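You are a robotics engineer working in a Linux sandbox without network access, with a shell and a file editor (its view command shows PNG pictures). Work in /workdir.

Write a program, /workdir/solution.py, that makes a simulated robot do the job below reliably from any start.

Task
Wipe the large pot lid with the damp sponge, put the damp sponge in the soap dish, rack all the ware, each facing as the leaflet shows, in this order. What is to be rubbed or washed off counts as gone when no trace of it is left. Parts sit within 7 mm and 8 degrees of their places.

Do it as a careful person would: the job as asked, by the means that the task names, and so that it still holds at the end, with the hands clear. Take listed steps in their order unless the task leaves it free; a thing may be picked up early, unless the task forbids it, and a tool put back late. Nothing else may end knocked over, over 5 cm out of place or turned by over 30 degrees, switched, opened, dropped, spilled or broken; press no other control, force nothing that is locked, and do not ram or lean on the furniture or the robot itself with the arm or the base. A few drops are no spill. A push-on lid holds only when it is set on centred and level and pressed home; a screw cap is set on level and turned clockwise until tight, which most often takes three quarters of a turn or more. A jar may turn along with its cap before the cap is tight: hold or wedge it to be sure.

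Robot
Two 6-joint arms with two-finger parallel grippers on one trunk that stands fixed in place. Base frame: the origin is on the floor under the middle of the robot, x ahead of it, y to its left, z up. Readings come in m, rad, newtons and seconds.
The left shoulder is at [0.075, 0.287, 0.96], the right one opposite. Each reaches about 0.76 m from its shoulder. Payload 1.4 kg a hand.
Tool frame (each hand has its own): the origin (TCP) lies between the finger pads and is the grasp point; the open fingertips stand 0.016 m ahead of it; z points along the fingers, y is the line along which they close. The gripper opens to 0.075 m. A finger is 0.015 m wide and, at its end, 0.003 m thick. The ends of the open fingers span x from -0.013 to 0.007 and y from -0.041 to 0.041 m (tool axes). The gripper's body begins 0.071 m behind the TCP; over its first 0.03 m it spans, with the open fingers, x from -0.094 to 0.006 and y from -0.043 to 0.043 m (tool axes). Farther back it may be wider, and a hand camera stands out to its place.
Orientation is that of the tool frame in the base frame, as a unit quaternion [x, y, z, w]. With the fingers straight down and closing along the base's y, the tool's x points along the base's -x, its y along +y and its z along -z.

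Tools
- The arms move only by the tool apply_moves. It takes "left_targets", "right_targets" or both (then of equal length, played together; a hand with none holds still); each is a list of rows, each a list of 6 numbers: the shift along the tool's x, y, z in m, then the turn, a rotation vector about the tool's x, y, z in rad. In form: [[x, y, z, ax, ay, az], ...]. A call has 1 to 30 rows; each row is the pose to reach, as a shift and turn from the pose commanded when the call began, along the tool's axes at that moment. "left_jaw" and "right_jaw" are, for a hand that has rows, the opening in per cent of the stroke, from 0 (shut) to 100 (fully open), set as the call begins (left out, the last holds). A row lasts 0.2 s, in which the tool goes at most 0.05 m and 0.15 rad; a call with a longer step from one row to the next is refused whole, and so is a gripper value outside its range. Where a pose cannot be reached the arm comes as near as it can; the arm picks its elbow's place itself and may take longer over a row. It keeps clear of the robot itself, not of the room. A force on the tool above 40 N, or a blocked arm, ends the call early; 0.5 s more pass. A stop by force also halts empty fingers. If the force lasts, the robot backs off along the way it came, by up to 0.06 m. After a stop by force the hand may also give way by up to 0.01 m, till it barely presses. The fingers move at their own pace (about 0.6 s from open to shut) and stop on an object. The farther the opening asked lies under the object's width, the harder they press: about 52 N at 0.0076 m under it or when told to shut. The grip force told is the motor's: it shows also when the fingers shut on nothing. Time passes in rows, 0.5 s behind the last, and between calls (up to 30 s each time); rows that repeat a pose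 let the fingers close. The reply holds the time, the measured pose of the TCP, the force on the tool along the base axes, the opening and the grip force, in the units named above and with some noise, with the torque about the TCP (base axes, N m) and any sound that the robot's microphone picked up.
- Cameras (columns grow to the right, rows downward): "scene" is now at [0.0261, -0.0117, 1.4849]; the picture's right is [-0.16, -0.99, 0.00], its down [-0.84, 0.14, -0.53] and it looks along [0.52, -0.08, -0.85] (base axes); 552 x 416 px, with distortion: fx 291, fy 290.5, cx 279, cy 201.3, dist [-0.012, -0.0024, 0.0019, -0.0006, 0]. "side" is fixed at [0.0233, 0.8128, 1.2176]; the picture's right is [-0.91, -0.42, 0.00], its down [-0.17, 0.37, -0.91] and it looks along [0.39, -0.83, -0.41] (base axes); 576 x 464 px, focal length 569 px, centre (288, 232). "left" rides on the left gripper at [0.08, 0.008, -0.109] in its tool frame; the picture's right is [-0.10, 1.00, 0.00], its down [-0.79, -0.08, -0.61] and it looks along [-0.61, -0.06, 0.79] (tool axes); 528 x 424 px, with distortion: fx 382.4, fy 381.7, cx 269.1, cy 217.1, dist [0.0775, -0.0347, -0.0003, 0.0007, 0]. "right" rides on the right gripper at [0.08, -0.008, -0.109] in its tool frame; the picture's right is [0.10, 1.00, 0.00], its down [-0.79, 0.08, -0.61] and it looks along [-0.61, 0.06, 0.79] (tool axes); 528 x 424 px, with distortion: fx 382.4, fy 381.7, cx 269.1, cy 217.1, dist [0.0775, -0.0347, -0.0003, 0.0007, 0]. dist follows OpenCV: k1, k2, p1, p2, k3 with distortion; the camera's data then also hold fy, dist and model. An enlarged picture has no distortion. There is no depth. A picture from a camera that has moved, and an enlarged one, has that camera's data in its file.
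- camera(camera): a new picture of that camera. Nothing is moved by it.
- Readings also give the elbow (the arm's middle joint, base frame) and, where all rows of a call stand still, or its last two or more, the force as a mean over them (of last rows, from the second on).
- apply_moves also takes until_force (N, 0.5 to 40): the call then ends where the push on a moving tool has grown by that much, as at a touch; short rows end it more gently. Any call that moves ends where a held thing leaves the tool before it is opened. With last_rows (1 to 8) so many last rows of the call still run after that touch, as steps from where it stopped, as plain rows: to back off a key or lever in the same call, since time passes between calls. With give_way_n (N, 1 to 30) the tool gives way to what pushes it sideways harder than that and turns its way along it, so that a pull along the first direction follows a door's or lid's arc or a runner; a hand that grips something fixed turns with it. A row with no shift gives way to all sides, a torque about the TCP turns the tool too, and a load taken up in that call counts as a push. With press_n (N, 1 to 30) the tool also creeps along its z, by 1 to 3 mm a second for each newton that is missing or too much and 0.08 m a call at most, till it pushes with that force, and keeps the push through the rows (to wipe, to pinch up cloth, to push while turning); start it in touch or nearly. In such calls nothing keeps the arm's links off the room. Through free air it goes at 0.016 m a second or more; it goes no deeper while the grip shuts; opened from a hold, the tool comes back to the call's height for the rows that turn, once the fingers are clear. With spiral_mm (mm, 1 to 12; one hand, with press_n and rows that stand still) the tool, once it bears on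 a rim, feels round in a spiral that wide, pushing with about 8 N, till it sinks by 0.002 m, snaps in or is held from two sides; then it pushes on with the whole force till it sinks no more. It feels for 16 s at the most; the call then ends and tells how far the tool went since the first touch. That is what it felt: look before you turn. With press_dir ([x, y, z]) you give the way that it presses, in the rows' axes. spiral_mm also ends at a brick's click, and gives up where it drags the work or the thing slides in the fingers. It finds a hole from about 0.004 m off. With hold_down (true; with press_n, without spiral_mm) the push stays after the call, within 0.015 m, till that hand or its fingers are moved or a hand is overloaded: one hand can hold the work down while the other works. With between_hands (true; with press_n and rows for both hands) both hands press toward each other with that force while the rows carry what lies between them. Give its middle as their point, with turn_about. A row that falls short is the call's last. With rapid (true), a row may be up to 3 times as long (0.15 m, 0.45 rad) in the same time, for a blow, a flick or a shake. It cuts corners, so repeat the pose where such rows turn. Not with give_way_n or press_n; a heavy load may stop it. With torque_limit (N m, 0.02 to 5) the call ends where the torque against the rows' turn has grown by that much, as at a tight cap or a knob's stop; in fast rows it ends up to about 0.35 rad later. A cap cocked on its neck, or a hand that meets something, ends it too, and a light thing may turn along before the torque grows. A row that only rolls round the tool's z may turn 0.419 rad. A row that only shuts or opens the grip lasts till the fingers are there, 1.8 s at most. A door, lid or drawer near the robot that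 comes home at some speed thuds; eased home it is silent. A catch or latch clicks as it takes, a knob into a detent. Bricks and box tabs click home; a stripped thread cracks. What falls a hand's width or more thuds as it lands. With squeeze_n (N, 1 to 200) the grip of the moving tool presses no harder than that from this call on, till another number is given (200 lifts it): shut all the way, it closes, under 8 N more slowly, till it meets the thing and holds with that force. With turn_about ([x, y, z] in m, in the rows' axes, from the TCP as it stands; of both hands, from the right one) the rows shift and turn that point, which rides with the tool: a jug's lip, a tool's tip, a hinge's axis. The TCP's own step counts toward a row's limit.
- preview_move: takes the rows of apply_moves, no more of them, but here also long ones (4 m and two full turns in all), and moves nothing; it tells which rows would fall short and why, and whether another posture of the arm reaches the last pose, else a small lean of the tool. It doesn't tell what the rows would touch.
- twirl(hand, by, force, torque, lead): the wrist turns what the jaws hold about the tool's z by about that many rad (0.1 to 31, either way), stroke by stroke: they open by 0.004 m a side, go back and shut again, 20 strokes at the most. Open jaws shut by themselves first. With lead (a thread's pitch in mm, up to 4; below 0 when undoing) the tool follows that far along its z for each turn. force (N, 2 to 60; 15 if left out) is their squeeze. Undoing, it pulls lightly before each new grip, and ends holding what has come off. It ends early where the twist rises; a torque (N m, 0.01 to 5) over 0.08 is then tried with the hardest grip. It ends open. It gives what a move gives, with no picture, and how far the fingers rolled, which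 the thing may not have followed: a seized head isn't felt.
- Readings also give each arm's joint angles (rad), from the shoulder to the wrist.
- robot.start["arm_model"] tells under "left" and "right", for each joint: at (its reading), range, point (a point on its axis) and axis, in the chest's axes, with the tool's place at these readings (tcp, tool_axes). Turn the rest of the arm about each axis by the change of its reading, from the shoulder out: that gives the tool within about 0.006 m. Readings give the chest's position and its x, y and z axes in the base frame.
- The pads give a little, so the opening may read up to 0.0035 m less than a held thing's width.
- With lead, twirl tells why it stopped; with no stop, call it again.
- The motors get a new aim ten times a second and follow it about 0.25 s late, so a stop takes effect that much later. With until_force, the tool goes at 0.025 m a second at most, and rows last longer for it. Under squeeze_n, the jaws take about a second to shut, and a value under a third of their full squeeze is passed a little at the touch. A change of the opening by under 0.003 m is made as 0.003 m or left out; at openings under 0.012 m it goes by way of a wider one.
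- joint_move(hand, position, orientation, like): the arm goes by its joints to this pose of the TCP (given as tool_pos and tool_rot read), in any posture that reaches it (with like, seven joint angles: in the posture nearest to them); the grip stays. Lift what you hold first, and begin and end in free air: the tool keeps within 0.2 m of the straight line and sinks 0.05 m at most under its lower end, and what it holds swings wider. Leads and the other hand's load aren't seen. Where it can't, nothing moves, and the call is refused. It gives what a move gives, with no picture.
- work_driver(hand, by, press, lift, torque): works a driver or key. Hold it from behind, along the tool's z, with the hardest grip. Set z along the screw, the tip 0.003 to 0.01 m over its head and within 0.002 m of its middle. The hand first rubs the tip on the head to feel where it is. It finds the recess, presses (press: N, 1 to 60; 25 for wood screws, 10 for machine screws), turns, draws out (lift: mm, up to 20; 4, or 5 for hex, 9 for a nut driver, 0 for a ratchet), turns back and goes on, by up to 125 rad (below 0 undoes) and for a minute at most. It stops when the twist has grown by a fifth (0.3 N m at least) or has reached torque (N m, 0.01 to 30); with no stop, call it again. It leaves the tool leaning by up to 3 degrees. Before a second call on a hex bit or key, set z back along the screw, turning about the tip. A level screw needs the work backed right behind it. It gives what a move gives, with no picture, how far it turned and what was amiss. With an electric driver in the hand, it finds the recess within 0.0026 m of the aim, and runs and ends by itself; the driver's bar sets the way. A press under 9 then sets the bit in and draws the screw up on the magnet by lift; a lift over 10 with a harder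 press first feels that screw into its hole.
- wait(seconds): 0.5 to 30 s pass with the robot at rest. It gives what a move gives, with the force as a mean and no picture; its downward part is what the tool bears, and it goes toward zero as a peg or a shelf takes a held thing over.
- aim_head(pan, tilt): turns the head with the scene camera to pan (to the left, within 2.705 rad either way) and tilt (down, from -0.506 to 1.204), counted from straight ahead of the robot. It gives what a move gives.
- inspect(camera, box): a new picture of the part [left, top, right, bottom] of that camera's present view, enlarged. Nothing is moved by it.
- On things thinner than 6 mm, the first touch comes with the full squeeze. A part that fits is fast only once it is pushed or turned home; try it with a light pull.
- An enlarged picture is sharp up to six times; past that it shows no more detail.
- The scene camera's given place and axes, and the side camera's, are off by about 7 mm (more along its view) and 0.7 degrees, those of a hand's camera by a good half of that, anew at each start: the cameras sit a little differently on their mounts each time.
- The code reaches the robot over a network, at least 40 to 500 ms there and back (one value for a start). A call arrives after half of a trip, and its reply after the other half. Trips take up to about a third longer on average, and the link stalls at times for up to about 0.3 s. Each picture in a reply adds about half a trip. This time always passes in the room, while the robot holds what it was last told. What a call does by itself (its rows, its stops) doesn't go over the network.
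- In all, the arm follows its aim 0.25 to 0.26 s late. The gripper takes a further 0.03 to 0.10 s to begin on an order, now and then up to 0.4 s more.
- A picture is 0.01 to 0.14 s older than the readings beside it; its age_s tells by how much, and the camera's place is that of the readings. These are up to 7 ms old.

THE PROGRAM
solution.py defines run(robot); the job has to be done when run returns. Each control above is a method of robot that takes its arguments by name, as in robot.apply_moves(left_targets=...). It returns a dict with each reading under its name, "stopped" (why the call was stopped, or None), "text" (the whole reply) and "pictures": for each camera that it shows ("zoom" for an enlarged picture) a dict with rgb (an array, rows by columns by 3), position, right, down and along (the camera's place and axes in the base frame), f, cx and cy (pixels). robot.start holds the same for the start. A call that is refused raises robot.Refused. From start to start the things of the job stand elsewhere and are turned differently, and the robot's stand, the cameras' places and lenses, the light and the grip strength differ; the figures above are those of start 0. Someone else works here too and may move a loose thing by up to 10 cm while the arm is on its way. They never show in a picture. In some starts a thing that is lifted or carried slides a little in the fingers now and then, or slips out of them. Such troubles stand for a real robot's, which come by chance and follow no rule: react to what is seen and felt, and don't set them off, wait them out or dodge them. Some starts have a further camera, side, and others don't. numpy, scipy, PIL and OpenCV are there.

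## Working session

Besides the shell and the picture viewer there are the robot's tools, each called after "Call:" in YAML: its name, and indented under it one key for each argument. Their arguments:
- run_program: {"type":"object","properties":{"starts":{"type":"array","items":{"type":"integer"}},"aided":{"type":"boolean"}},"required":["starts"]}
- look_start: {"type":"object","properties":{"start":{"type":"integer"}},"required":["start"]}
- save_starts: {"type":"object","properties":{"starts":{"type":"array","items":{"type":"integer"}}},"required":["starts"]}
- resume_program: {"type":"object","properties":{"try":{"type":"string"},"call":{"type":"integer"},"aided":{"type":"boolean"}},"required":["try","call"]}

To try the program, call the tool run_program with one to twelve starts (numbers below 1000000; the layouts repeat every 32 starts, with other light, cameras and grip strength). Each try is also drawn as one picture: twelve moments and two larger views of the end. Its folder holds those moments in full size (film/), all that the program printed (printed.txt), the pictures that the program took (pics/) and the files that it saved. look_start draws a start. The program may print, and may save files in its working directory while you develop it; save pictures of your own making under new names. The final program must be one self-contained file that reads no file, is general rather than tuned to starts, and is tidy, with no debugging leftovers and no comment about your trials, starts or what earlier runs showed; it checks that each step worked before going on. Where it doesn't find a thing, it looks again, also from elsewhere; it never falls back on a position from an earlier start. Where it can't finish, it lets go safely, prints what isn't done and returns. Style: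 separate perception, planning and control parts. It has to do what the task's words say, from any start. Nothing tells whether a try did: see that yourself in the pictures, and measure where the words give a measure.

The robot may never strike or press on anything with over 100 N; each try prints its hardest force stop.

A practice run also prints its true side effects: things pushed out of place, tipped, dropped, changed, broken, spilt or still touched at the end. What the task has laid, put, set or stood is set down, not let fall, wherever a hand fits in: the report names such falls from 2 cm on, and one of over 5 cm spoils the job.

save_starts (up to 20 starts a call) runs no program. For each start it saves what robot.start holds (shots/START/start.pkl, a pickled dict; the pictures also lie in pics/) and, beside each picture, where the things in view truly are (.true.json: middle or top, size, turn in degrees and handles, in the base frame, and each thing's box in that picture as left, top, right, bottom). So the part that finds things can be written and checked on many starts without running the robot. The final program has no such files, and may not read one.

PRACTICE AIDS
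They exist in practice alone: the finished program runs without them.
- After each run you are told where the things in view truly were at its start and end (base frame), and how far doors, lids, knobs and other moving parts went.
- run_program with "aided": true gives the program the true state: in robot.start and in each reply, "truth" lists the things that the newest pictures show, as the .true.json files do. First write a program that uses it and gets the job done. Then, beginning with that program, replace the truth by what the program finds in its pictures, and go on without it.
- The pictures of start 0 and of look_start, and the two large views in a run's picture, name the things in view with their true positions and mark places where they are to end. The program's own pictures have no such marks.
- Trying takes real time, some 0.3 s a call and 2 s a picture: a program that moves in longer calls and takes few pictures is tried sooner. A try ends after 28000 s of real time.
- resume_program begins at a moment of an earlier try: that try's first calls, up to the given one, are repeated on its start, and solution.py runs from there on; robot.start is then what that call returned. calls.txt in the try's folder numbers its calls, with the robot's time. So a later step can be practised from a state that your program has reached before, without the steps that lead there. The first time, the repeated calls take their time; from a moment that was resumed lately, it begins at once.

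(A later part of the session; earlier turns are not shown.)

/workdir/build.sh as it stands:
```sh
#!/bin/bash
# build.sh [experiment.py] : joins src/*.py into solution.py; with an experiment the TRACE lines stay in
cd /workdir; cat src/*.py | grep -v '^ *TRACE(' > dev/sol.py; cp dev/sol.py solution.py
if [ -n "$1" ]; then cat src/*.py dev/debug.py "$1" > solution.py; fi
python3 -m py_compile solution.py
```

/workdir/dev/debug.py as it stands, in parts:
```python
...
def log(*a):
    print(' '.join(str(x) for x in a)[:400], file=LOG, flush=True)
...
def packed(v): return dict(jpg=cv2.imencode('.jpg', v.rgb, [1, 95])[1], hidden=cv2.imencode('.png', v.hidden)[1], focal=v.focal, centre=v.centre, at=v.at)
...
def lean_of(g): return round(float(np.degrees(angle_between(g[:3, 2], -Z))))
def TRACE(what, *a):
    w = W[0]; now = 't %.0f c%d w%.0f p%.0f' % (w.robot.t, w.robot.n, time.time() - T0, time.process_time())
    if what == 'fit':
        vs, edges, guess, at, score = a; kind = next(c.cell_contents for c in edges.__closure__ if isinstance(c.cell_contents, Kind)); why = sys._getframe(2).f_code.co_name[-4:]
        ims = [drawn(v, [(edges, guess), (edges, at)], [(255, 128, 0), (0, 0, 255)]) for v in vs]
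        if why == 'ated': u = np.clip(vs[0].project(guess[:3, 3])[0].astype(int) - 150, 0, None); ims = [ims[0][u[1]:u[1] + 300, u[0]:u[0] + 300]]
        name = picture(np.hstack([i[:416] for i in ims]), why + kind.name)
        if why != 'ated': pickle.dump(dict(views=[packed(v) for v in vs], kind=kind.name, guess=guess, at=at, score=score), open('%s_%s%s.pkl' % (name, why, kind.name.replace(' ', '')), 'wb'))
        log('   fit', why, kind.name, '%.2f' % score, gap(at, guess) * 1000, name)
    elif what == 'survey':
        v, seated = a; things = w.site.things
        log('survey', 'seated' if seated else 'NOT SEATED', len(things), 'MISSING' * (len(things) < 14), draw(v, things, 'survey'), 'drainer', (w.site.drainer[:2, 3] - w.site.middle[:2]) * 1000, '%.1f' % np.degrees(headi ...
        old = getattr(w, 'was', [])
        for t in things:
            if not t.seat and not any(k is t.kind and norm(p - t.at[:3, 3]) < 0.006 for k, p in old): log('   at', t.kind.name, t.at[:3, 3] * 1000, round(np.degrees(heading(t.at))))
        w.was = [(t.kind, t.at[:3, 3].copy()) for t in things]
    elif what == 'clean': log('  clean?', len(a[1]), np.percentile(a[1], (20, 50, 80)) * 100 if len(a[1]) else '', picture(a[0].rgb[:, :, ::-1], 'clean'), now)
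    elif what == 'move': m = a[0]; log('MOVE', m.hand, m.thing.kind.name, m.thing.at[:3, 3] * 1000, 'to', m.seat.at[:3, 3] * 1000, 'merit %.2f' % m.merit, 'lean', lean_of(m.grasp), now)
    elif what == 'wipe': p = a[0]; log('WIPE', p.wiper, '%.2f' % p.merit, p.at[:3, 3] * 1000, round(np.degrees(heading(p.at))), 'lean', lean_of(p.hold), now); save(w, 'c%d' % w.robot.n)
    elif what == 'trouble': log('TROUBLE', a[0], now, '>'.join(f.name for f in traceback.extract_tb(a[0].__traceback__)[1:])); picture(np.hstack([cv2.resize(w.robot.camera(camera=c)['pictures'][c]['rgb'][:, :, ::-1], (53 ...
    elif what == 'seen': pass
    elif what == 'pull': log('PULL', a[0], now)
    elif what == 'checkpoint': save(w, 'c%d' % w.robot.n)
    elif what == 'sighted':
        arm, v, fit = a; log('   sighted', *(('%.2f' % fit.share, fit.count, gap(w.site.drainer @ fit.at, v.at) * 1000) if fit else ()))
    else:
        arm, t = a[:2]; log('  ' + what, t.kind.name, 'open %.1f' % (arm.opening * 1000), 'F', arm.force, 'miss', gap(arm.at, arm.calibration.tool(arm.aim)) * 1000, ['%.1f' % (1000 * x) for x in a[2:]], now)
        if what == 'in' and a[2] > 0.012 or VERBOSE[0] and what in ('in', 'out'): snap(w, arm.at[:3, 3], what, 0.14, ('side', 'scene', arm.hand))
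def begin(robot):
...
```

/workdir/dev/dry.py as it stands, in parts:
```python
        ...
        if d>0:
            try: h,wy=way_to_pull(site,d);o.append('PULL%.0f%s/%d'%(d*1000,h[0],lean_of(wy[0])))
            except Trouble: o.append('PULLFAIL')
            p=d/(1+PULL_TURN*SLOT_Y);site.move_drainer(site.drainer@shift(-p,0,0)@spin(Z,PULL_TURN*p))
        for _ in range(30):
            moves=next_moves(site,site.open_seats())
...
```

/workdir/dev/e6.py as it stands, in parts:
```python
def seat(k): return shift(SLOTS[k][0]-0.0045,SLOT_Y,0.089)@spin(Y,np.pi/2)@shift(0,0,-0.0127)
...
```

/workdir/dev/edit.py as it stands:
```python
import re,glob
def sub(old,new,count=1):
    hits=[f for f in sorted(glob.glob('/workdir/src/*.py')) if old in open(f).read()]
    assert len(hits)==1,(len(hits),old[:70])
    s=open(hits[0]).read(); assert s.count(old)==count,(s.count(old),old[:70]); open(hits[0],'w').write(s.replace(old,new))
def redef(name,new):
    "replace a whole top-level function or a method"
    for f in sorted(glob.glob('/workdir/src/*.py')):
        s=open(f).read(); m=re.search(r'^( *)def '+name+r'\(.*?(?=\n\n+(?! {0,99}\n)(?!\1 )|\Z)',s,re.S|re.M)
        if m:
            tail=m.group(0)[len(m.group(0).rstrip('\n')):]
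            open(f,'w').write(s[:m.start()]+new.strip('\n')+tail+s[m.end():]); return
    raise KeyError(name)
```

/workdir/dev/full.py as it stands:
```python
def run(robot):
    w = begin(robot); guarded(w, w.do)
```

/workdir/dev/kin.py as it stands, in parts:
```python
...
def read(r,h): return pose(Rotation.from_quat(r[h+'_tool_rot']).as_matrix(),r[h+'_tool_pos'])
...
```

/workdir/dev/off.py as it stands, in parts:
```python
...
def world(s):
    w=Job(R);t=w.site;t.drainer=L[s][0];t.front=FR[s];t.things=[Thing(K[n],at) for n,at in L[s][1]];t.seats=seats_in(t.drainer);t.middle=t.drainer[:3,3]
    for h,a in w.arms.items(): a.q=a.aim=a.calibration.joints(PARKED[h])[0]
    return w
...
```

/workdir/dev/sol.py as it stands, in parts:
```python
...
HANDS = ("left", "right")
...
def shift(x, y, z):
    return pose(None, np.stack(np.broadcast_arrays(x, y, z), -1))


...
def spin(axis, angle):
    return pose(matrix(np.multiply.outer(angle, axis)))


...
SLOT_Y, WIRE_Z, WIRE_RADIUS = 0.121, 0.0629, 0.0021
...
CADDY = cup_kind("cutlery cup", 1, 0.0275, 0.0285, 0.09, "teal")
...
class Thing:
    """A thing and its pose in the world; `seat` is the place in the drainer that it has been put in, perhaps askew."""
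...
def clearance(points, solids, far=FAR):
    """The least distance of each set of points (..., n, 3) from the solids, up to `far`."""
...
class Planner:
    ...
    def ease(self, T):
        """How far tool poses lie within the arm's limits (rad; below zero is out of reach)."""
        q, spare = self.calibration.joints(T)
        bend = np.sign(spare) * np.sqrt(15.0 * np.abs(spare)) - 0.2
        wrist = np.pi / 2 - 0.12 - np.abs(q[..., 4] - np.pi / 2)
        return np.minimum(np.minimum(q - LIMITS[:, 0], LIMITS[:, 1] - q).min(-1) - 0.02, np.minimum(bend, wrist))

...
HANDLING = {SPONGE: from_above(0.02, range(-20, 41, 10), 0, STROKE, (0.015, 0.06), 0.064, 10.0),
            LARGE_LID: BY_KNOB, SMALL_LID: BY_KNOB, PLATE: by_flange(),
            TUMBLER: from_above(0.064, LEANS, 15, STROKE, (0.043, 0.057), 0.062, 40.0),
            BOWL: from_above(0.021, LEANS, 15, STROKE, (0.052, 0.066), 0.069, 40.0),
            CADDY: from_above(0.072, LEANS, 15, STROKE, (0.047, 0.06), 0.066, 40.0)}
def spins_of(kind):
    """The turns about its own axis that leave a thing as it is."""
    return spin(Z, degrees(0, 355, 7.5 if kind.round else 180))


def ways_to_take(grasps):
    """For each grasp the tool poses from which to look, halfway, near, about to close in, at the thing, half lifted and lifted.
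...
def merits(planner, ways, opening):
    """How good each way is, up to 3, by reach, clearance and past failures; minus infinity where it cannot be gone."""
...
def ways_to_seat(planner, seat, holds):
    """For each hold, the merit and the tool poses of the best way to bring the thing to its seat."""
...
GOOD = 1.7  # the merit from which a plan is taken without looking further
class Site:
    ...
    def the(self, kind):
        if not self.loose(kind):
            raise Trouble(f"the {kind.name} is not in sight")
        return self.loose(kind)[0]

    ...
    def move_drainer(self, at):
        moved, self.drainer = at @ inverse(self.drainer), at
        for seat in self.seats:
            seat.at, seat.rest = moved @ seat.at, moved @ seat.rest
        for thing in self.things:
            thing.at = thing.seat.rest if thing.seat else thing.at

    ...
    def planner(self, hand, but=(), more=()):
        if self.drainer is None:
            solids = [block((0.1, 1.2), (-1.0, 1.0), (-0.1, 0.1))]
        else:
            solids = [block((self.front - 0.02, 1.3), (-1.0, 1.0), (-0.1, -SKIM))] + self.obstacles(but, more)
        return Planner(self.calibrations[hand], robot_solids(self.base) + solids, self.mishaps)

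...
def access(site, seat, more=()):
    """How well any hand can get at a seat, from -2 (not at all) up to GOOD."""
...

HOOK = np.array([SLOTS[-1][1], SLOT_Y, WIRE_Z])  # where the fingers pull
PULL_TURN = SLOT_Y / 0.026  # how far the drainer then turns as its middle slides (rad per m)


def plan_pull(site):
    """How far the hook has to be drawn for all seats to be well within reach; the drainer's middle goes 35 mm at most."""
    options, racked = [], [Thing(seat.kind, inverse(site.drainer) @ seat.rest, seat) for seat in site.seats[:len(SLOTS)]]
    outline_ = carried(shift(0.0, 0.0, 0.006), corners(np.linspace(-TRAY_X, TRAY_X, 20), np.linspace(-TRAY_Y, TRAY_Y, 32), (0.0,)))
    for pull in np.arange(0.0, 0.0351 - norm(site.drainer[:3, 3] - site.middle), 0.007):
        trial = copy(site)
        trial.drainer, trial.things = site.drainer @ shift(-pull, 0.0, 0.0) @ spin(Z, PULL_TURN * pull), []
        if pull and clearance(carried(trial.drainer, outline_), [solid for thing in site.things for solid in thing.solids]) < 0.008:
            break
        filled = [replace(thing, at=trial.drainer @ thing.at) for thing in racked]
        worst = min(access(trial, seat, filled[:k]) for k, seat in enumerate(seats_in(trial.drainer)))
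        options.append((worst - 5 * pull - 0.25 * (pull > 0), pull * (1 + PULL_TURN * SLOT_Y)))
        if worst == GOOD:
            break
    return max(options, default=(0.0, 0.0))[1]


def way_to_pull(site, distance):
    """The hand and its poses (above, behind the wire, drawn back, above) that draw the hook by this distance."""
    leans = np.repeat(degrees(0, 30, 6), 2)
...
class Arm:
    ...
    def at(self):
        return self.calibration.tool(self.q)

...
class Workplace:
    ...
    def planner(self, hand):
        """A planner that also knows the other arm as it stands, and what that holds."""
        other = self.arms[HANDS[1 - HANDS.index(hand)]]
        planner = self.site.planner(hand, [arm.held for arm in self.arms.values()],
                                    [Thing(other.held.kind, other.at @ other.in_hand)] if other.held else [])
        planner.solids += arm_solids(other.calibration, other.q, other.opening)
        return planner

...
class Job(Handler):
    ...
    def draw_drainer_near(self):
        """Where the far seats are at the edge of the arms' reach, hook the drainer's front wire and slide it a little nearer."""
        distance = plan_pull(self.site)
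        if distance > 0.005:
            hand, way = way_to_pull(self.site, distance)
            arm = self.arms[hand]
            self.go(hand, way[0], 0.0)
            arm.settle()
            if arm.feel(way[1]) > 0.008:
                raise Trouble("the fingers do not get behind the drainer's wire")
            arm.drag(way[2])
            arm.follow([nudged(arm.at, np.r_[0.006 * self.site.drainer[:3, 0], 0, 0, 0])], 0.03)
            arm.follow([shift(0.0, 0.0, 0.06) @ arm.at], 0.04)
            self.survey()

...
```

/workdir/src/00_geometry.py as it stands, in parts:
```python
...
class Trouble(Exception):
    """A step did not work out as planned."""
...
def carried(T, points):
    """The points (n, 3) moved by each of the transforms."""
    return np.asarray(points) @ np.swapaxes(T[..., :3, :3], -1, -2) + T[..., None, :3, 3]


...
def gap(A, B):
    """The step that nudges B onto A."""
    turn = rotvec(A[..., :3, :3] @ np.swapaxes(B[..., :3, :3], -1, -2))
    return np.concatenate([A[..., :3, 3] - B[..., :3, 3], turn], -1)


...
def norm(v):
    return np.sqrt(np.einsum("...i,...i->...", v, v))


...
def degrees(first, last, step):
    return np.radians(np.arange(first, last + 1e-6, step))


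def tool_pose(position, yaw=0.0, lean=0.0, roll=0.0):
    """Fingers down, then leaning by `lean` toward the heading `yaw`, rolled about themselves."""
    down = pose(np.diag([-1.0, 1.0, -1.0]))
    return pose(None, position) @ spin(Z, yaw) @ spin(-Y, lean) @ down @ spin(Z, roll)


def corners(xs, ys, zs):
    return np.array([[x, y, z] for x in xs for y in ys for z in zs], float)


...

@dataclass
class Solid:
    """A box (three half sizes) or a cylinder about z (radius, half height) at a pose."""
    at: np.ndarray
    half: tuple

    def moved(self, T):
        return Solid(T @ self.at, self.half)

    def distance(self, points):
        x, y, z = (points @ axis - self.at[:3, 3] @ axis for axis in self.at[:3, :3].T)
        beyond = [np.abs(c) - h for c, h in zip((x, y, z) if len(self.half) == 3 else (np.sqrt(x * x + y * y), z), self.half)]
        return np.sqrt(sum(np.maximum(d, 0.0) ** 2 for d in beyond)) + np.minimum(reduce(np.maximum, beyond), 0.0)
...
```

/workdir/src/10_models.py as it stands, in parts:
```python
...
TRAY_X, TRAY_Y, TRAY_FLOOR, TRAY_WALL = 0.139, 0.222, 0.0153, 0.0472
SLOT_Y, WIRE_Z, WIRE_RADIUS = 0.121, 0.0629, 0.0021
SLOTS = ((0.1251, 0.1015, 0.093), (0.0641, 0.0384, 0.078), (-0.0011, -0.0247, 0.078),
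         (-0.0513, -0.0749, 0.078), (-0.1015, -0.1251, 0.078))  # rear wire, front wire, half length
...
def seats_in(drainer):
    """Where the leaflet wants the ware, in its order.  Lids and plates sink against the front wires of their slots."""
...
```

```bash
cd /workdir/dev; export OMP_NUM_THREADS=1; cat d0.txt | tail -4 | sed -E 's/ (tumb|bowl):[lr]2\.[0-9]//g; s/@[^ ]*//' | cut -c1-230; cat > t41.py <<'E'
from off import *
import sol
sol.GOOD=3
for s in (1,6,21,12,16,23,17,24):
    w=world(s);site=w.site;cup=site.the(CADDY);seat=site.seats[-1]
    d=plan_pull(site) if 0 else {21:.055,16:.055,12:.055,23:.022}.get(s,0);p=d/(1+PULL_TURN*SLOT_Y);site.move_drainer(site.drainer@shift(-p,0,0)@spin(Z,PULL_TURN*p))
    site.things=[cup];h=HANDLING[CADDY]
    g=[[merits(site.planner(hd,(cup,)),ways_to_take(cup.at@spins_of(CADDY)@gr),h.jaw).max() for gr in h.grasps] for hd in HANDS]
    a=[ways_to_seat(site.planner('right',(cup,)),seat,gr[None])[0][0] for gr in h.grasps]
    full=[Thing(x.kind,x.rest,x) for x in site.seats[:-1]]
    b=[ways_to_seat(site.planner('right',(cup,),full),seat,gr[None])[0][0] for gr in h.grasps]
    print(s,cup.at[:2,3],seat.at[:2,3],'grasp',np.round(g[1],1),'\n   empty',np.round(a,1),'full',np.round(b,1))
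E
python3 t41.py
```

```text
9 W2.6 Llid>:l3.0 grip2.8 rest spon>:r2.0 spon>:r1.9 (1s) Llid:l3.0 cutl:r2.7 Slid>:l1.9 Slid:r2.3 plat:l2.2 plat:r2.2 plat:r1.7 ok 25s
10 W2.7 Llid>:l3.0 grip2.4 rest spon>:r1.6 (1s) Llid:l2.8 Slid>:l2.1 Slid:l2.3 plat:l2.2 plat:r2.1 plat:r1.7 cutl:r2.6 ok 38s
11 W2.6 Llid>:l3.0 spon>:l2.1 grip1.9 rest spon>:l1.6 (1s) Llid:l2.8 Slid>:l2.1 Slid:l2.3 plat:l2.1 plat>:r2.1 plat:r2.2 plat:r2.2 cutl:r2.1 ok 42s
12 W2.6 Llid>:l3.0 spon>:l2.0 grip1.9 rest spon>:l1.7 (1s) PULL44l/18 Llid:l2.8 Slid>:l2.0 Slid:l2.3 plat:l2.2 plat:r2.1 plat:r2.1 cutl:r1.4 bowl:r1.9 ok 21s
1 [ 0.46 -0.49] [ 0.75 -0.09] grasp [3.  2.9 2.7 3.  3.  3.  3.  3.  3. ] 
   empty [-inf -inf -inf -inf -inf -inf -inf  1.7  1.7] full [-inf -inf -inf -inf -inf -inf -inf  0.7 -inf]
6 [ 0.4  -0.51] [ 0.77 -0.04] grasp [3.  3.  2.9 3.  3.  3.  3.  3.  3. ] 
   empty [-inf -inf -inf -inf -inf -inf -inf -inf  0.7] full [-inf -inf -inf -inf -inf -inf -inf -inf -inf]
21 [ 0.41 -0.49] [ 0.77 -0.06] grasp [3. 3. 3. 3. 3. 3. 3. 3. 3.] 
   empty [-inf -inf -inf -inf -inf -inf -inf -inf   1.] full [-inf -inf -inf -inf -inf -inf -inf -inf -inf]
12 [ 0.43 -0.56] [ 0.76 -0.09] grasp [3.  2.9 2.5 3.  3.  3.  3.  3.  3. ] 
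   empty [-inf -inf -inf -inf -inf -inf -inf  1.3  1.6] full [-inf -inf -inf -inf -inf -inf -inf  0.3 -inf]
16 [ 0.42 -0.63] [ 0.76 -0.2 ] grasp [2.9 2.6 2.1 2.7 3.  3.  3.  3.  3. ] 
   empty [-inf -inf -inf -inf -inf -inf -inf   2.   2.] full [-inf -inf -inf -inf -inf -inf -inf   2. -inf]
23 [ 0.39 -0.52] [ 0.73 -0.08] grasp [3.  3.  2.9 3.  3.  3.  3.  3.  3. ] 
   empty [-inf -inf -inf -inf -inf -inf -inf  2.3  2.3] full [-inf -inf -inf -inf -inf -inf -inf  2.2 -inf]
17 [ 0.44 -0.58] [ 0.71 -0.14] grasp [3.  2.8 2.4 3.  3.  3.  3.  3.  3. ] 
   empty [-inf -inf -inf -inf -inf -inf  2.3  3.   2.3] full [-inf -inf -inf -inf -inf -inf  2.3  3.   0.7]
24 [ 0.43 -0.51] [ 0.7 -0.1] grasp [3.  3.  2.7 3.  3.  3.  3.  3.  3. ] 
   empty [-inf -inf -inf -inf -inf -inf  2.1  3.   2.3] full [-inf -inf -inf -inf -inf -inf  2.1  3.   0.7]
```

```bash
cd /workdir/dev; cat > p4.py <<'E'
from edit import *
sub('''HOOK = np.array([SLOTS[-1][1], SLOT_Y, WIRE_Z])  # where the fingers pull
PULL_TURN = SLOT_Y / 0.026  # how far the drainer then turns as its middle slides (rad per m)


''','''@dataclass
class Pull:
    """The fingers hook the drainer's front wire at `y` and draw it till its middle has slid by `slide`; it turns as it goes."""
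    y: float
    slide: float

    @property
    def effect(self):
        return shift(-self.slide, 0.0, 0.0) @ spin(Z, self.slide * self.y / 0.026)


''')
redef('plan_pull','''
def plan_pull(site):
    """The pull, if any, that brings all seats well within reach; the drainer's middle stays within 35 mm of its place."""
    floor = corners(np.linspace(-TRAY_X, TRAY_X, 20), np.linspace(-TRAY_Y, TRAY_Y, 32), (0.006,))
    others, most = [solid for thing in site.things for solid in thing.solids], 0.0351 - norm(site.drainer[:3, 3] - site.middle)

    def merit(pull):
        trial = copy(site)
        trial.drainer, trial.things = site.drainer @ pull.effect, []
        if pull.slide and clearance(carried(trial.drainer, floor), others) < 0.008:
            return -np.inf
        filled = [Thing(seat.kind, seat.rest, seat) for seat in seats_in(trial.drainer)]
        return sum(access(trial, thing.seat, filled[:min(k, len(SLOTS))]) - GOOD for k, thing in enumerate(filled)) - 6 * pull.slide

    as_it_is = merit(Pull(0.0, 0.0))
    pulls = [Pull(y, slide) for y in (0.065, SLOT_Y) for slide in np.arange(0.014, most, 0.007) if as_it_is < -0.3]
    best, pull = max(((merit(pull), pull) for pull in pulls), key=lambda found: found[0], default=(as_it_is, None))
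    return pull if best > as_it_is + 0.2 else None
''')
redef('way_to_pull','''
def way_to_pull(site, pull):
    """The hand for a pull and its poses: above, behind the wire, drawn back, and above again."""
    leans, wire = np.repeat(degrees(0, 30, 6), 2), shift(SLOTS[-1][1], pull.y, WIRE_Z)
    hooked = wire @ tool_pose((0.011, 0.0, 0.0), 0.0, leans, np.resize([np.pi / 2, -np.pi / 2], len(leans))) @ shift(0.0, 0.0, 0.003)
    drawn = gap(pull.effect @ wire, wire)[0] - 0.002
    ways = site.drainer @ shift([0.0, 0.0, drawn, drawn], 0.0, [0.06, 0.0, 0.0, 0.06]) @ hooked[:, None]
    scores = np.array([merits(site.planner(hand), ways[:, [0, 3]], 0.0) + 3 * np.minimum(site.planner(hand).ease(ways).min(-1), 0.2)
                       for hand in HANDS]) - 2 * leans
    side, best = np.unravel_index(scores.argmax(), scores.shape)
    if scores.max() < 0.5:
        raise Trouble("no hand gets at the drainer to draw it nearer")
    return HANDS[side], ways[best]
''')
sub('''        distance = plan_pull(self.site)
        TRACE("pull", distance)
        if distance > 0.005:
            hand, way = way_to_pull(self.site, distance)
''','''        pull = plan_pull(self.site)
        TRACE("pull", pull)
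        if pull:
            hand, way = way_to_pull(self.site, pull)
''')
s=open('dry.py').read()
a=s.index("        d=plan_pull");b=s.index("        for _ in range(30)")
s=s[:a]+"""        d=plan_pull(site)
        if d:
            h,wy=way_to_pull(site,d);o.append('PULL%.0f,%.0f%s/%d'%(d.slide*1000,d.y*1000,h[0],lean_of(wy[0])))
            site.move_drainer(site.drainer@d.effect)
"""+s[b:];open('dry.py','w').write(s)
E
python3 p4.py; cd ..; ./build.sh; cd dev; export OMP_NUM_THREADS=1; (timeout 570 python3 dry.py all 1 6 12 13 > d0.txt 2>&1 &); timeout 570 python3 dry.py all 21 23 16 14 15 > d1.txt 2>&1; sleep 15; cat d0.txt d1.txt | sed -E 's/ (bowl):[lr]2\.[0-9]//g; s/ W.*s\)//' | cut -c1-230
```

```text
1 Llid:l2.5 tumb:l2.5 tumb:r2.6 tumb:r2.6 Slid>:l2.0 Slid:l2.3 plat:l1.8 plat>:r2.0 plat:l2.1 plat:r1.5 cutl:r1.4 ok 50s
6 Llid:l3.0 Slid:l2.2 plat:l2.1 plat>:r2.1 plat:l2.2 tumb:r2.5 plat:r2.0 cutl:r0.6 tumb:r2.4 tumb:r2.5 bowl:r1.9 ok 21s
12 PULL35,65l/24 Llid:l2.8 tumb:r2.6 Slid>:l2.0 Slid:l2.3 plat:l2.1 plat:r2.1 plat:r2.2 cutl:r1.4 tumb:r2.6 tumb:r2.6 ok 29s
13 Llid:l3.0 Slid>:l2.1 Slid:l2.3 plat:l2.2 plat:r2.1 tumb:r2.8 tumb:r2.8 tumb:r2.8 plat>:r2.1 plat:l2.2 cutl:r2.7 ok 25s

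14 Llid:l2.2 Slid>:l2.1 Slid:l2.2 plat>:l2.1 plat:r2.1 tumb:r2.7 tumb:r2.7 tumb:r2.7 plat:r2.2 plat:r2.2 cutl:r2.6 ok 83s
15 Llid:l3.0 Slid>:l2.6 Slid:l2.3 plat:l2.2 tumb:l2.6 tumb:r2.7 tumb:r2.7 plat:r2.1 plat:r2.2 cutl:r2.3 ok 49s
21 PULL35,65l/24 Llid:l2.6 Slid>:l2.1 Slid:l2.3 plat:l1.9 plat:r2.1 plat>:r2.1 plat:r2.2 tumb:r2.5 tumb:r2.6 cutl:r1.3 tumb:r2.2 ok 17s
23 PULL14,65l/12 Llid:l2.8 Slid>:l2.2 Slid:l2.3 plat:l1.9 plat>:r2.1 plat:r2.2 plat>:r2.1 plat:r2.2 tumb:r2.6 tumb:r2.6 tumb:r2.7 cutl:r2.0 ok 19s
16 PULL35,121l/30 Llid:l2.4 tumb:r2.6 tumb:r2.6 tumb:r2.5 cutl:r1.8 Slid>:l2.1 Slid:r2.0 plat:l2.2 plat:r2.1 plat:r2.2 ok 43s
14 Llid:l2.2 Slid>:l2.1 Slid:l2.2 plat>:l2.1 plat:r2.1 tumb:r2.7 tumb:r2.7 tumb:r2.7 plat:r2.2 plat:r2.2 cutl:r2.6 ok 65s
15 Llid:l3.0 Slid>:l2.6 Slid:l2.3 plat:l2.2 tumb:l2.6 tumb:r2.7 tumb:r2.7 plat:r2.1 plat:r2.2 cutl:r2.3 ok 31s
```

```bash
cd /workdir/dev; python3 - <<'E'
s=open('debug.py').read().replace("        old = getattr(w, 'was', [])\n","        pickle.dump(dict(view=packed(v), drainer=w.site.drainer, things=[(t.kind.name, t.at, bool(t.seat)) for t in things]), open('d%03d_survey.pkl' % NPIC[0], 'wb'))\n        old = getattr(w, 'was', [])\n").replace("what == 'in' and a[2] > 0.012","what == 'in' and a[2] > 0.008");open('debug.py','w').write(s)
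E
cat > sm.sh <<'E'
#!/bin/bash
# summary of a batch
for d in /workdir/runs/$1_*; do echo "== ${d##*/}"; grep -hE "^(TROUBLE|CRASH|END|PULL P)|NOT SEATED|MISSING" $d/log.txt | sed -E 's/ w[0-9]+ p[0-9]+//; s/ t [0-9]+ / /; s/ <lambda>>rack_one>carry>/ /; s/ drainer.*\] -?[0-9.]+//' | uniq | cut -c1-${2:-120} | head -${3:-9}; done
E
chmod +x sm.sh; cd ..; ./build.sh dev/full.py; df -h /workdir | tail -1
```

```text
/dev/vda        252G  5.5G   76G   7% /
```

Call:
run_program:
  starts: [44,48,53,55,38,33,47,49,54,58,61,62]

```text
start 44: the program ran to its end; ended at 1286 s after 1048 calls; force stops 0; side effects: none; picture: runs/039_start44/film.png
truly, at the start (base frame, m): 
truly, at the end (base frame, m): damp sponge middle [0.414, 0.002, 0.76]; large pot lid middle [0.753, 0.118, 0.841], turned -82.0 degrees; soap dish top [0.416, -0.004, 0.744], turned -116.0 degrees; dish drainer middle [0.664, -0.005, 0.773], turned -87.0 degrees; small pot lid middle [0.693, 0.117, 0.826], turned 106.0 degrees; steel snack plate middle [0.641, 0.114, 0.828], turned -88.0 degrees; steel snack plate middle [0.542, 0.11, 0.827], turned 95.0 degrees; steel snack plate middle [0.591, 0.112, 0.828], turned 90.0 degrees; steel tea tumbler middle [0.673, -0.177, 0.799], turned 80.0 degrees; steel tea tumbler middle [0.671, -0.103, 0.799], turned 16.0 degrees; steel tea tumbler middle [0.668, -0.027, 0.799], turned 47.0 degrees; steel chutney bowl middle [0.577, -0.104, 0.774], turned 68.0 degrees; steel chutney bowl middle [0.581, -0.183, 0.774], turned 139.0 degrees; steel chutney bowl middle [0.576, -0.031, 0.774], turned -179.0 degrees; cutlery cup middle [0.761, -0.1, 0.801], turned -139.0 degrees
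Trouble: there is no way to the place of the plate.
undone: []

start 48: the program ran to its end; ended at 1441 s after 1075 calls; force stops 0; side effects: none; picture: runs/039_start48/film.png
truly, at the start (base frame, m): 
truly, at the end (base frame, m): damp sponge middle [0.442, -0.061, 0.76]; large pot lid middle [0.419, 0.271, 0.76], turned 83.0 degrees; soap dish top [0.441, -0.066, 0.744], turned -91.0 degrees; dish drainer middle [0.692, -0.104, 0.773], turned -90.0 degrees; small pot lid middle [0.657, 0.228, 0.76], turned -106.0 degrees; steel snack plate middle [0.625, 0.015, 0.827], turned 104.0 degrees; steel snack plate middle [0.435, 0.093, 0.747], turned -91.0 degrees; steel snack plate middle [0.575, 0.015, 0.827], turned -95.0 degrees; steel tea tumbler middle [0.694, -0.128, 0.799], turned 157.0 degrees; steel tea tumbler middle [0.692, -0.281, 0.799], turned 124.0 degrees; steel tea tumbler middle [0.692, -0.202, 0.799], turned 68.0 degrees; steel chutney bowl middle [0.6, -0.281, 0.774], turned -6.0 degrees; steel chutney bowl middle [0.598, -0.205, 0.774], turned 111.0 degrees; steel chutney bowl middle [0.603, -0.125, 0.774], turned 101.0 degrees; cutlery cup middle [0.785, -0.203, 0.801], turned 68.0 degrees
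Trouble: the large lid is not where it was.
Trouble: the fingers do not get behind the drainer's wire.
Trouble: the fingers do not get behind the drainer's wire.
Trouble: there is no way to the place of the plate.
Trouble: there is no way to the place of the plate.
Trouble: there is no way to the place of the plate.
Trouble: there is no way to the place of the plate.
undone: ['racking a large lid', 'racking a small lid', 'racking a plate']

start 53: the program ran to its end; ended at 1146 s after 727 calls; force stops 0; side effects: none; picture: runs/039_start53/film.png
truly, at the start (base frame, m): 
truly, at the end (base frame, m): damp sponge middle [0.438, 0.033, 0.76]; large pot lid middle [0.421, 0.258, 0.76], turned 77.0 degrees; soap dish top [0.438, 0.025, 0.744], turned -91.0 degrees; dish drainer middle [0.696, 0.014, 0.773], turned -90.0 degrees; small pot lid middle [0.731, 0.134, 0.826], turned 78.0 degrees; steel snack plate middle [0.629, 0.135, 0.828], turned 119.0 degrees; steel snack plate middle [0.579, 0.135, 0.828], turned -72.0 degrees; steel snack plate middle [0.699, -0.556, 0.747], turned 119.0 degrees; steel tea tumbler middle [0.7, -0.008, 0.799], turned 104.0 degrees; steel tea tumbler middle [0.699, -0.086, 0.799], turned 148.0 degrees; steel tea tumbler middle [0.698, -0.163, 0.799], turned 87.0 degrees; steel chutney bowl middle [0.605, -0.163, 0.774], turned -116.0 degrees; steel chutney bowl middle [0.605, -0.007, 0.774], turned 45.0 degrees; steel chutney bowl middle [0.606, -0.082, 0.774], turned -139.0 degrees; cutlery cup middle [0.414, -0.498, 0.785], turned 66.0 degrees
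Trouble: the fingers do not get behind the drainer's wire.
undone: ['racking a large lid', 'racking a plate', 'racking a cutlery cup']

start 55: the program ran to its end; ended at 1522 s after 1179 calls; force stops 0; side effects: none; picture: runs/039_start55/film.png
truly, at the start (base frame, m): 
truly, at the end (base frame, m): damp sponge middle [0.389, 0.007, 0.76]; large pot lid middle [0.741, 0.118, 0.841], turned 91.0 degrees; soap dish top [0.394, 0.008, 0.744], turned -2.0 degrees; dish drainer middle [0.64, 0.004, 0.773], turned -93.0 degrees; small pot lid middle [0.682, 0.122, 0.826], turned -90.0 degrees; steel snack plate middle [0.58, 0.128, 0.828], turned 81.0 degrees; steel snack plate middle [0.63, 0.125, 0.827], turned -78.0 degrees; steel snack plate middle [0.53, 0.13, 0.827], turned -56.0 degrees; steel tea tumbler middle [0.64, -0.016, 0.799], turned 136.0 degrees; steel tea tumbler middle [0.633, -0.17, 0.799], turned 8.0 degrees; steel tea tumbler middle [0.634, -0.094, 0.799], turned 26.0 degrees; steel chutney bowl middle [0.545, -0.088, 0.774], turned -118.0 degrees; steel chutney bowl middle [0.55, -0.011, 0.774], turned -162.0 degrees; steel chutney bowl middle [0.54, -0.166, 0.774], turned -116.0 degrees; cutlery cup middle [0.727, -0.099, 0.801], turned 3.0 degrees
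Trouble: the large lid is not where it was.
Trouble: there is no way to the place of the plate.
Trouble: there is no way to the place of the plate.
undone: []

start 38: the program ran to its end; ended at 1246 s after 814 calls; force stops 0; side effects: none; picture: runs/039_start38/film.png
truly, at the start (base frame, m): 
truly, at the end (base frame, m): damp sponge middle [0.376, 0.108, 0.76]; large pot lid middle [0.731, 0.183, 0.841], turned 132.0 degrees; soap dish top [0.377, 0.107, 0.744], turned -75.0 degrees; dish drainer middle [0.655, 0.05, 0.773], turned -82.0 degrees; small pot lid middle [0.672, 0.174, 0.826], turned 89.0 degrees; steel snack plate middle [0.62, 0.167, 0.827], turned -42.0 degrees; steel snack plate middle [0.521, 0.152, 0.828], turned -82.0 degrees; steel snack plate middle [0.571, 0.16, 0.828], turned -81.0 degrees; steel tea tumbler middle [0.659, 0.027, 0.799], turned 169.0 degrees; steel tea tumbler middle [0.683, -0.124, 0.799], turned 61.0 degrees; steel tea tumbler middle [0.669, -0.048, 0.799], turned 62.0 degrees; steel chutney bowl middle [0.569, 0.018, 0.774], turned 87.0 degrees; steel chutney bowl middle [0.59, -0.136, 0.774], turned 121.0 degrees; steel chutney bowl middle [0.576, -0.061, 0.774], turned -126.0 degrees; cutlery cup middle [0.759, -0.035, 0.801], turned 20.0 degrees
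undone: []

start 33: the program ran to its end; ended at 1373 s after 964 calls; force stops 0; side effects: none; picture: runs/039_start33/film.png
truly, at the start (base frame, m): 
truly, at the end (base frame, m): damp sponge middle [0.431, 0.039, 0.76]; large pot lid middle [0.728, 0.123, 0.84], turned 136.0 degrees; soap dish top [0.432, 0.041, 0.744], turned 93.0 degrees; dish drainer middle [0.638, 0.0, 0.773], turned -88.0 degrees; small pot lid middle [0.668, 0.122, 0.826], turned 83.0 degrees; steel snack plate middle [0.617, 0.12, 0.828], turned 98.0 degrees; steel snack plate middle [0.567, 0.118, 0.828], turned 92.0 degrees; steel snack plate middle [0.517, 0.116, 0.827], turned -83.0 degrees; steel tea tumbler middle [0.639, -0.018, 0.799], turned 146.0 degrees; steel tea tumbler middle [0.642, -0.097, 0.799], turned -170.0 degrees; steel tea tumbler middle [0.648, -0.175, 0.799], turned 115.0 degrees; steel chutney bowl middle [0.55, -0.098, 0.774], turned -135.0 degrees; steel chutney bowl middle [0.552, -0.176, 0.774], turned 82.0 degrees; steel chutney bowl middle [0.548, -0.021, 0.774], turned 176.0 degrees; cutlery cup middle [0.732, -0.096, 0.801], turned -69.0 degrees
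Trouble: the large lid is not where it was.
Trouble: the sponge is not where it was.
Trouble: the sponge is not where it was.
undone: []

start 47: the program ran to its end; ended at 1420 s after 825 calls; force stops 0; side effects: drainer bowl on the floor; picture: runs/039_start47/film.png
truly, at the start (base frame, m): 
truly, at the end (base frame, m): damp sponge middle [0.4, 0.055, 0.76]; large pot lid middle [0.702, 0.118, 0.841], turned -121.0 degrees; soap dish top [0.4, 0.046, 0.744], turned -89.0 degrees; dish drainer middle [0.613, -0.006, 0.773], turned -88.0 degrees; small pot lid middle [0.643, 0.115, 0.826], turned 70.0 degrees; steel snack plate middle [0.591, 0.113, 0.828], turned 86.0 degrees; steel snack plate middle [0.541, 0.112, 0.828], turned -81.0 degrees; steel snack plate middle [0.495, 0.11, 0.828], turned 92.0 degrees; steel tea tumbler middle [0.618, -0.104, 0.799], turned 122.0 degrees; steel tea tumbler middle [0.615, -0.026, 0.799], turned 31.0 degrees; steel tea tumbler middle [0.62, -0.182, 0.799], turned 84.0 degrees; steel chutney bowl middle [0.527, -0.108, 0.774], turned -121.0 degrees; steel chutney bowl middle [0.523, -0.029, 0.774], turned 26.0 degrees; steel chutney bowl middle [0.852, -0.871, 0.018], turned 117.0 degrees; cutlery cup middle [0.707, -0.101, 0.801], turned -149.0 degrees
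Trouble: the right arm was stopped on its way.
Trouble: the right arm was stopped on its way.
undone: ['racking a bowl']

start 49: the program ran to its end; ended at 1335 s after 748 calls; force stops 0; side effects: none; picture: runs/039_start49/film.png
truly, at the start (base frame, m): 
truly, at the end (base frame, m): damp sponge middle [0.394, -0.006, 0.76]; large pot lid middle [0.719, 0.07, 0.841], turned -92.0 degrees; soap dish top [0.393, -0.009, 0.744], turned -90.0 degrees; dish drainer middle [0.622, -0.047, 0.773], turned -91.0 degrees; small pot lid middle [0.659, 0.072, 0.826], turned 65.0 degrees; steel snack plate middle [0.608, 0.073, 0.828], turned -78.0 degrees; steel snack plate middle [0.558, 0.074, 0.827], turned 84.0 degrees; steel snack plate middle [0.508, 0.076, 0.827], turned 91.0 degrees; steel tea tumbler middle [0.623, -0.068, 0.799], turned 108.0 degrees; steel tea tumbler middle [0.62, -0.148, 0.799], turned 53.0 degrees; steel tea tumbler middle [0.618, -0.225, 0.799], turned 151.0 degrees; steel chutney bowl middle [0.523, -0.218, 0.774], turned -26.0 degrees; steel chutney bowl middle [0.531, -0.065, 0.774], turned 50.0 degrees; steel chutney bowl middle [0.53, -0.143, 0.774], turned -102.0 degrees; cutlery cup middle [0.711, -0.149, 0.801], turned -50.0 degrees
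undone: []

start 54: the program ran to its end; ended at 1385 s after 1048 calls; force stops 0; side effects: none; picture: runs/039_start54/film.png
truly, at the start (base frame, m): 
truly, at the end (base frame, m): damp sponge middle [0.336, 0.019, 0.76]; large pot lid middle [0.691, 0.076, 0.841], turned 119.0 degrees; soap dish top [0.332, 0.016, 0.744], turned -108.0 degrees; dish drainer middle [0.604, -0.049, 0.773], turned -87.0 degrees; small pot lid middle [0.774, 0.306, 0.76], turned -94.0 degrees; steel snack plate middle [0.53, 0.067, 0.827], turned -132.0 degrees; steel snack plate middle [0.48, 0.064, 0.828], turned -85.0 degrees; steel snack plate middle [0.58, 0.07, 0.827], turned 94.0 degrees; steel tea tumbler middle [0.609, -0.071, 0.799], turned 145.0 degrees; steel tea tumbler middle [0.616, -0.225, 0.799], turned 125.0 degrees; steel tea tumbler middle [0.612, -0.149, 0.799], turned 104.0 degrees; steel chutney bowl middle [0.515, -0.076, 0.774], turned -165.0 degrees; steel chutney bowl middle [0.516, -0.156, 0.774], turned 76.0 degrees; steel chutney bowl middle [0.523, -0.23, 0.774], turned -106.0 degrees; cutlery cup middle [0.702, -0.142, 0.801], turned 73.0 degrees
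Trouble: the small lid is not where it was.
Trouble: there is no way to the place of the plate.
Trouble: the plate does not go into its place.
undone: ['racking a small lid']

start 58: the program ran to its end; ended at 1435 s after 1005 calls; force stops 0; side effects: none; picture: runs/039_start58/film.png
truly, at the start (base frame, m): 
truly, at the end (base frame, m): damp sponge middle [0.372, -0.011, 0.76]; large pot lid middle [0.692, 0.06, 0.841], turned -80.0 degrees; soap dish top [0.371, -0.015, 0.744], turned -84.0 degrees; dish drainer middle [0.596, -0.059, 0.773], turned -91.0 degrees; small pot lid middle [0.632, 0.06, 0.826], turned -29.0 degrees; steel snack plate middle [0.581, 0.061, 0.827], turned -96.0 degrees; steel snack plate middle [0.531, 0.062, 0.828], turned -89.0 degrees; steel snack plate middle [0.481, 0.062, 0.828], turned 91.0 degrees; steel tea tumbler middle [0.598, -0.081, 0.799], turned 25.0 degrees; steel tea tumbler middle [0.594, -0.159, 0.799], turned 102.0 degrees; steel tea tumbler middle [0.594, -0.235, 0.799], turned 106.0 degrees; steel chutney bowl middle [0.505, -0.081, 0.774], turned -144.0 degrees; steel chutney bowl middle [0.505, -0.155, 0.774], turned 122.0 degrees; steel chutney bowl middle [0.499, -0.233, 0.774], turned 115.0 degrees; cutlery cup middle [0.686, -0.159, 0.801], turned 137.0 degrees
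Trouble: the large lid is not where it was.
Trouble: the large lid is not where it was.
undone: []

start 61: the program ran to its end; ended at 1227 s after 920 calls; force stops 0; side effects: none; picture: runs/039_start61/film.png
truly, at the start (base frame, m): 
truly, at the end (base frame, m): damp sponge middle [0.431, -0.015, 0.76]; large pot lid middle [0.747, 0.067, 0.841], turned -92.0 degrees; soap dish top [0.433, -0.016, 0.744], turned -94.0 degrees; dish drainer middle [0.652, -0.052, 0.773], turned -90.0 degrees; small pot lid middle [0.688, 0.067, 0.826], turned -58.0 degrees; steel snack plate middle [0.636, 0.068, 0.828], turned 87.0 degrees; steel snack plate middle [0.536, 0.069, 0.828], turned -74.0 degrees; steel snack plate middle [0.586, 0.068, 0.828], turned 89.0 degrees; steel tea tumbler middle [0.654, -0.075, 0.799], turned 131.0 degrees; steel tea tumbler middle [0.653, -0.154, 0.799], turned 155.0 degrees; steel tea tumbler middle [0.653, -0.227, 0.799], turned 129.0 degrees; steel chutney bowl middle [0.563, -0.15, 0.774], turned 83.0 degrees; steel chutney bowl middle [0.561, -0.075, 0.774], turned 73.0 degrees; steel chutney bowl middle [0.56, -0.226, 0.774], turned 118.0 degrees; cutlery cup middle [0.744, -0.152, 0.801], turned 178.0 degrees
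Trouble: the small lid is not where it was.
undone: []

start 62: the program ran to its end; ended at 1571 s after 956 calls; force stops 0; side effects: none; picture: runs/039_start62/film.png
truly, at the start (base frame, m): 
truly, at the end (base frame, m): damp sponge middle [0.379, -0.029, 0.76]; large pot lid middle [0.725, 0.057, 0.841], turned 106.0 degrees; soap dish top [0.381, -0.029, 0.744], turned -178.0 degrees; dish drainer middle [0.622, -0.056, 0.773], turned -94.0 degrees; small pot lid middle [0.665, 0.062, 0.826], turned -107.0 degrees; steel snack plate middle [0.613, 0.065, 0.828], turned -81.0 degrees; steel snack plate middle [0.514, 0.072, 0.828], turned -98.0 degrees; steel snack plate middle [0.564, 0.068, 0.828], turned -90.0 degrees; steel tea tumbler middle [0.622, -0.079, 0.799], turned 106.0 degrees; steel tea tumbler middle [0.616, -0.152, 0.799], turned 41.0 degrees; steel tea tumbler middle [0.612, -0.23, 0.799], turned 95.0 degrees; steel chutney bowl middle [0.517, -0.225, 0.774], turned -114.0 degrees; steel chutney bowl middle [0.525, -0.147, 0.774], turned -169.0 degrees; steel chutney bowl middle [0.531, -0.069, 0.774], turned -157.0 degrees; cutlery cup middle [0.707, -0.16, 0.801], turned -89.0 degrees
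undone: []
```

```bash
cd /workdir; ls runs/039_start44 | grep -v "^[cd][0-9]"; dev/sm.sh 039
```

```text
calls.txt
film
film.png
log.txt
pics
printed.txt
solution.py
== 039_start33
TROUBLE the large lid is not where it was c172 <lambda>>wipe_lid>clean>turn_lid>look_closely
TROUBLE the sponge is not where it was c230 <lambda>>wipe_lid>take_up>take>grasp>look_closely
TROUBLE the sponge is not where it was c251 <lambda>>wipe_lid>take_up>take>grasp>look_closely
PULL Pull(y=0.065, slide=np.float64(0.021)) c459
END [] t 1371.0 wall 3076
== 039_start38
END [] t 1241.5 wall 2865
== 039_start44
PULL Pull(y=0.065, slide=np.float64(0.035)) c335
TROUBLE there is no way to the place of the plate c747 put>way_to
END [] t 1283.2 wall 2822
== 039_start47
TROUBLE the right arm was stopped on its way c687 put>go>travel
TROUBLE the right arm was stopped on its way c753 put>go>travel
survey seated 13 MISSING d087 c769
survey seated 13 MISSING d088 c771
survey seated 13 MISSING d089 c773
survey seated 13 MISSING d090 c775
survey seated 13 MISSING d091 c778
survey seated 13 MISSING d092 c780
survey seated 13 MISSING d093 c782
== 039_start48
TROUBLE the large lid is not where it was c62 <lambda>>wipe_lid>carry>take>grasp>look_closely
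PULL Pull(y=0.065, slide=np.float64(0.028000000000000004)) c345
TROUBLE the fingers do not get behind the drainer's wire c350 draw_drainer_near
PULL Pull(y=0.065, slide=np.float64(0.028000000000000004)) c374
TROUBLE the fingers do not get behind the drainer's wire c382 draw_drainer_near
TROUBLE there is no way to the place of the plate c890 put>way_to
TROUBLE there is no way to the place of the plate c949 put>way_to
TROUBLE there is no way to the place of the plate c993 put>way_to
TROUBLE there is no way to the place of the plate c1039 put>way_to
== 039_start49
END [] t 1328.4 wall 2799
== 039_start53
PULL Pull(y=0.065, slide=np.float64(0.035)) c322
TROUBLE the fingers do not get behind the drainer's wire c329 draw_drainer_near
PULL Pull(y=0.065, slide=np.float64(0.028000000000000004)) c345
END ['racking a large lid', 'racking a plate', 'racking a cutlery cup'] t 1141.3 wall 2733
== 039_start54
TROUBLE the small lid is not where it was c393 take>grasp>look_closely
TROUBLE there is no way to the place of the plate c724 put>way_to
TROUBLE the plate does not go into its place c923 put
END ['racking a small lid'] t 1378.8 wall 3117
== 039_start55
TROUBLE the large lid is not where it was c114 <lambda>>wipe_lid>take_up>grasp>look_closely
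TROUBLE there is no way to the place of the plate c964 put>way_to
TROUBLE there is no way to the place of the plate c1038 put>way_to
END [] t 1517.4 wall 3156
== 039_start58
TROUBLE the large lid is not where it was c120 <lambda>>wipe_lid>clean>turn_lid>look_closely
TROUBLE the large lid is not where it was c203 <lambda>>wipe_lid>clean>turn_lid>look_closely
END [] t 1431.4 wall 3464
== 039_start61
TROUBLE the small lid is not where it was c719 take>grasp>look_closely
END [] t 1222.2 wall 2800
== 039_start62
END [] t 1559.4 wall 3133
```

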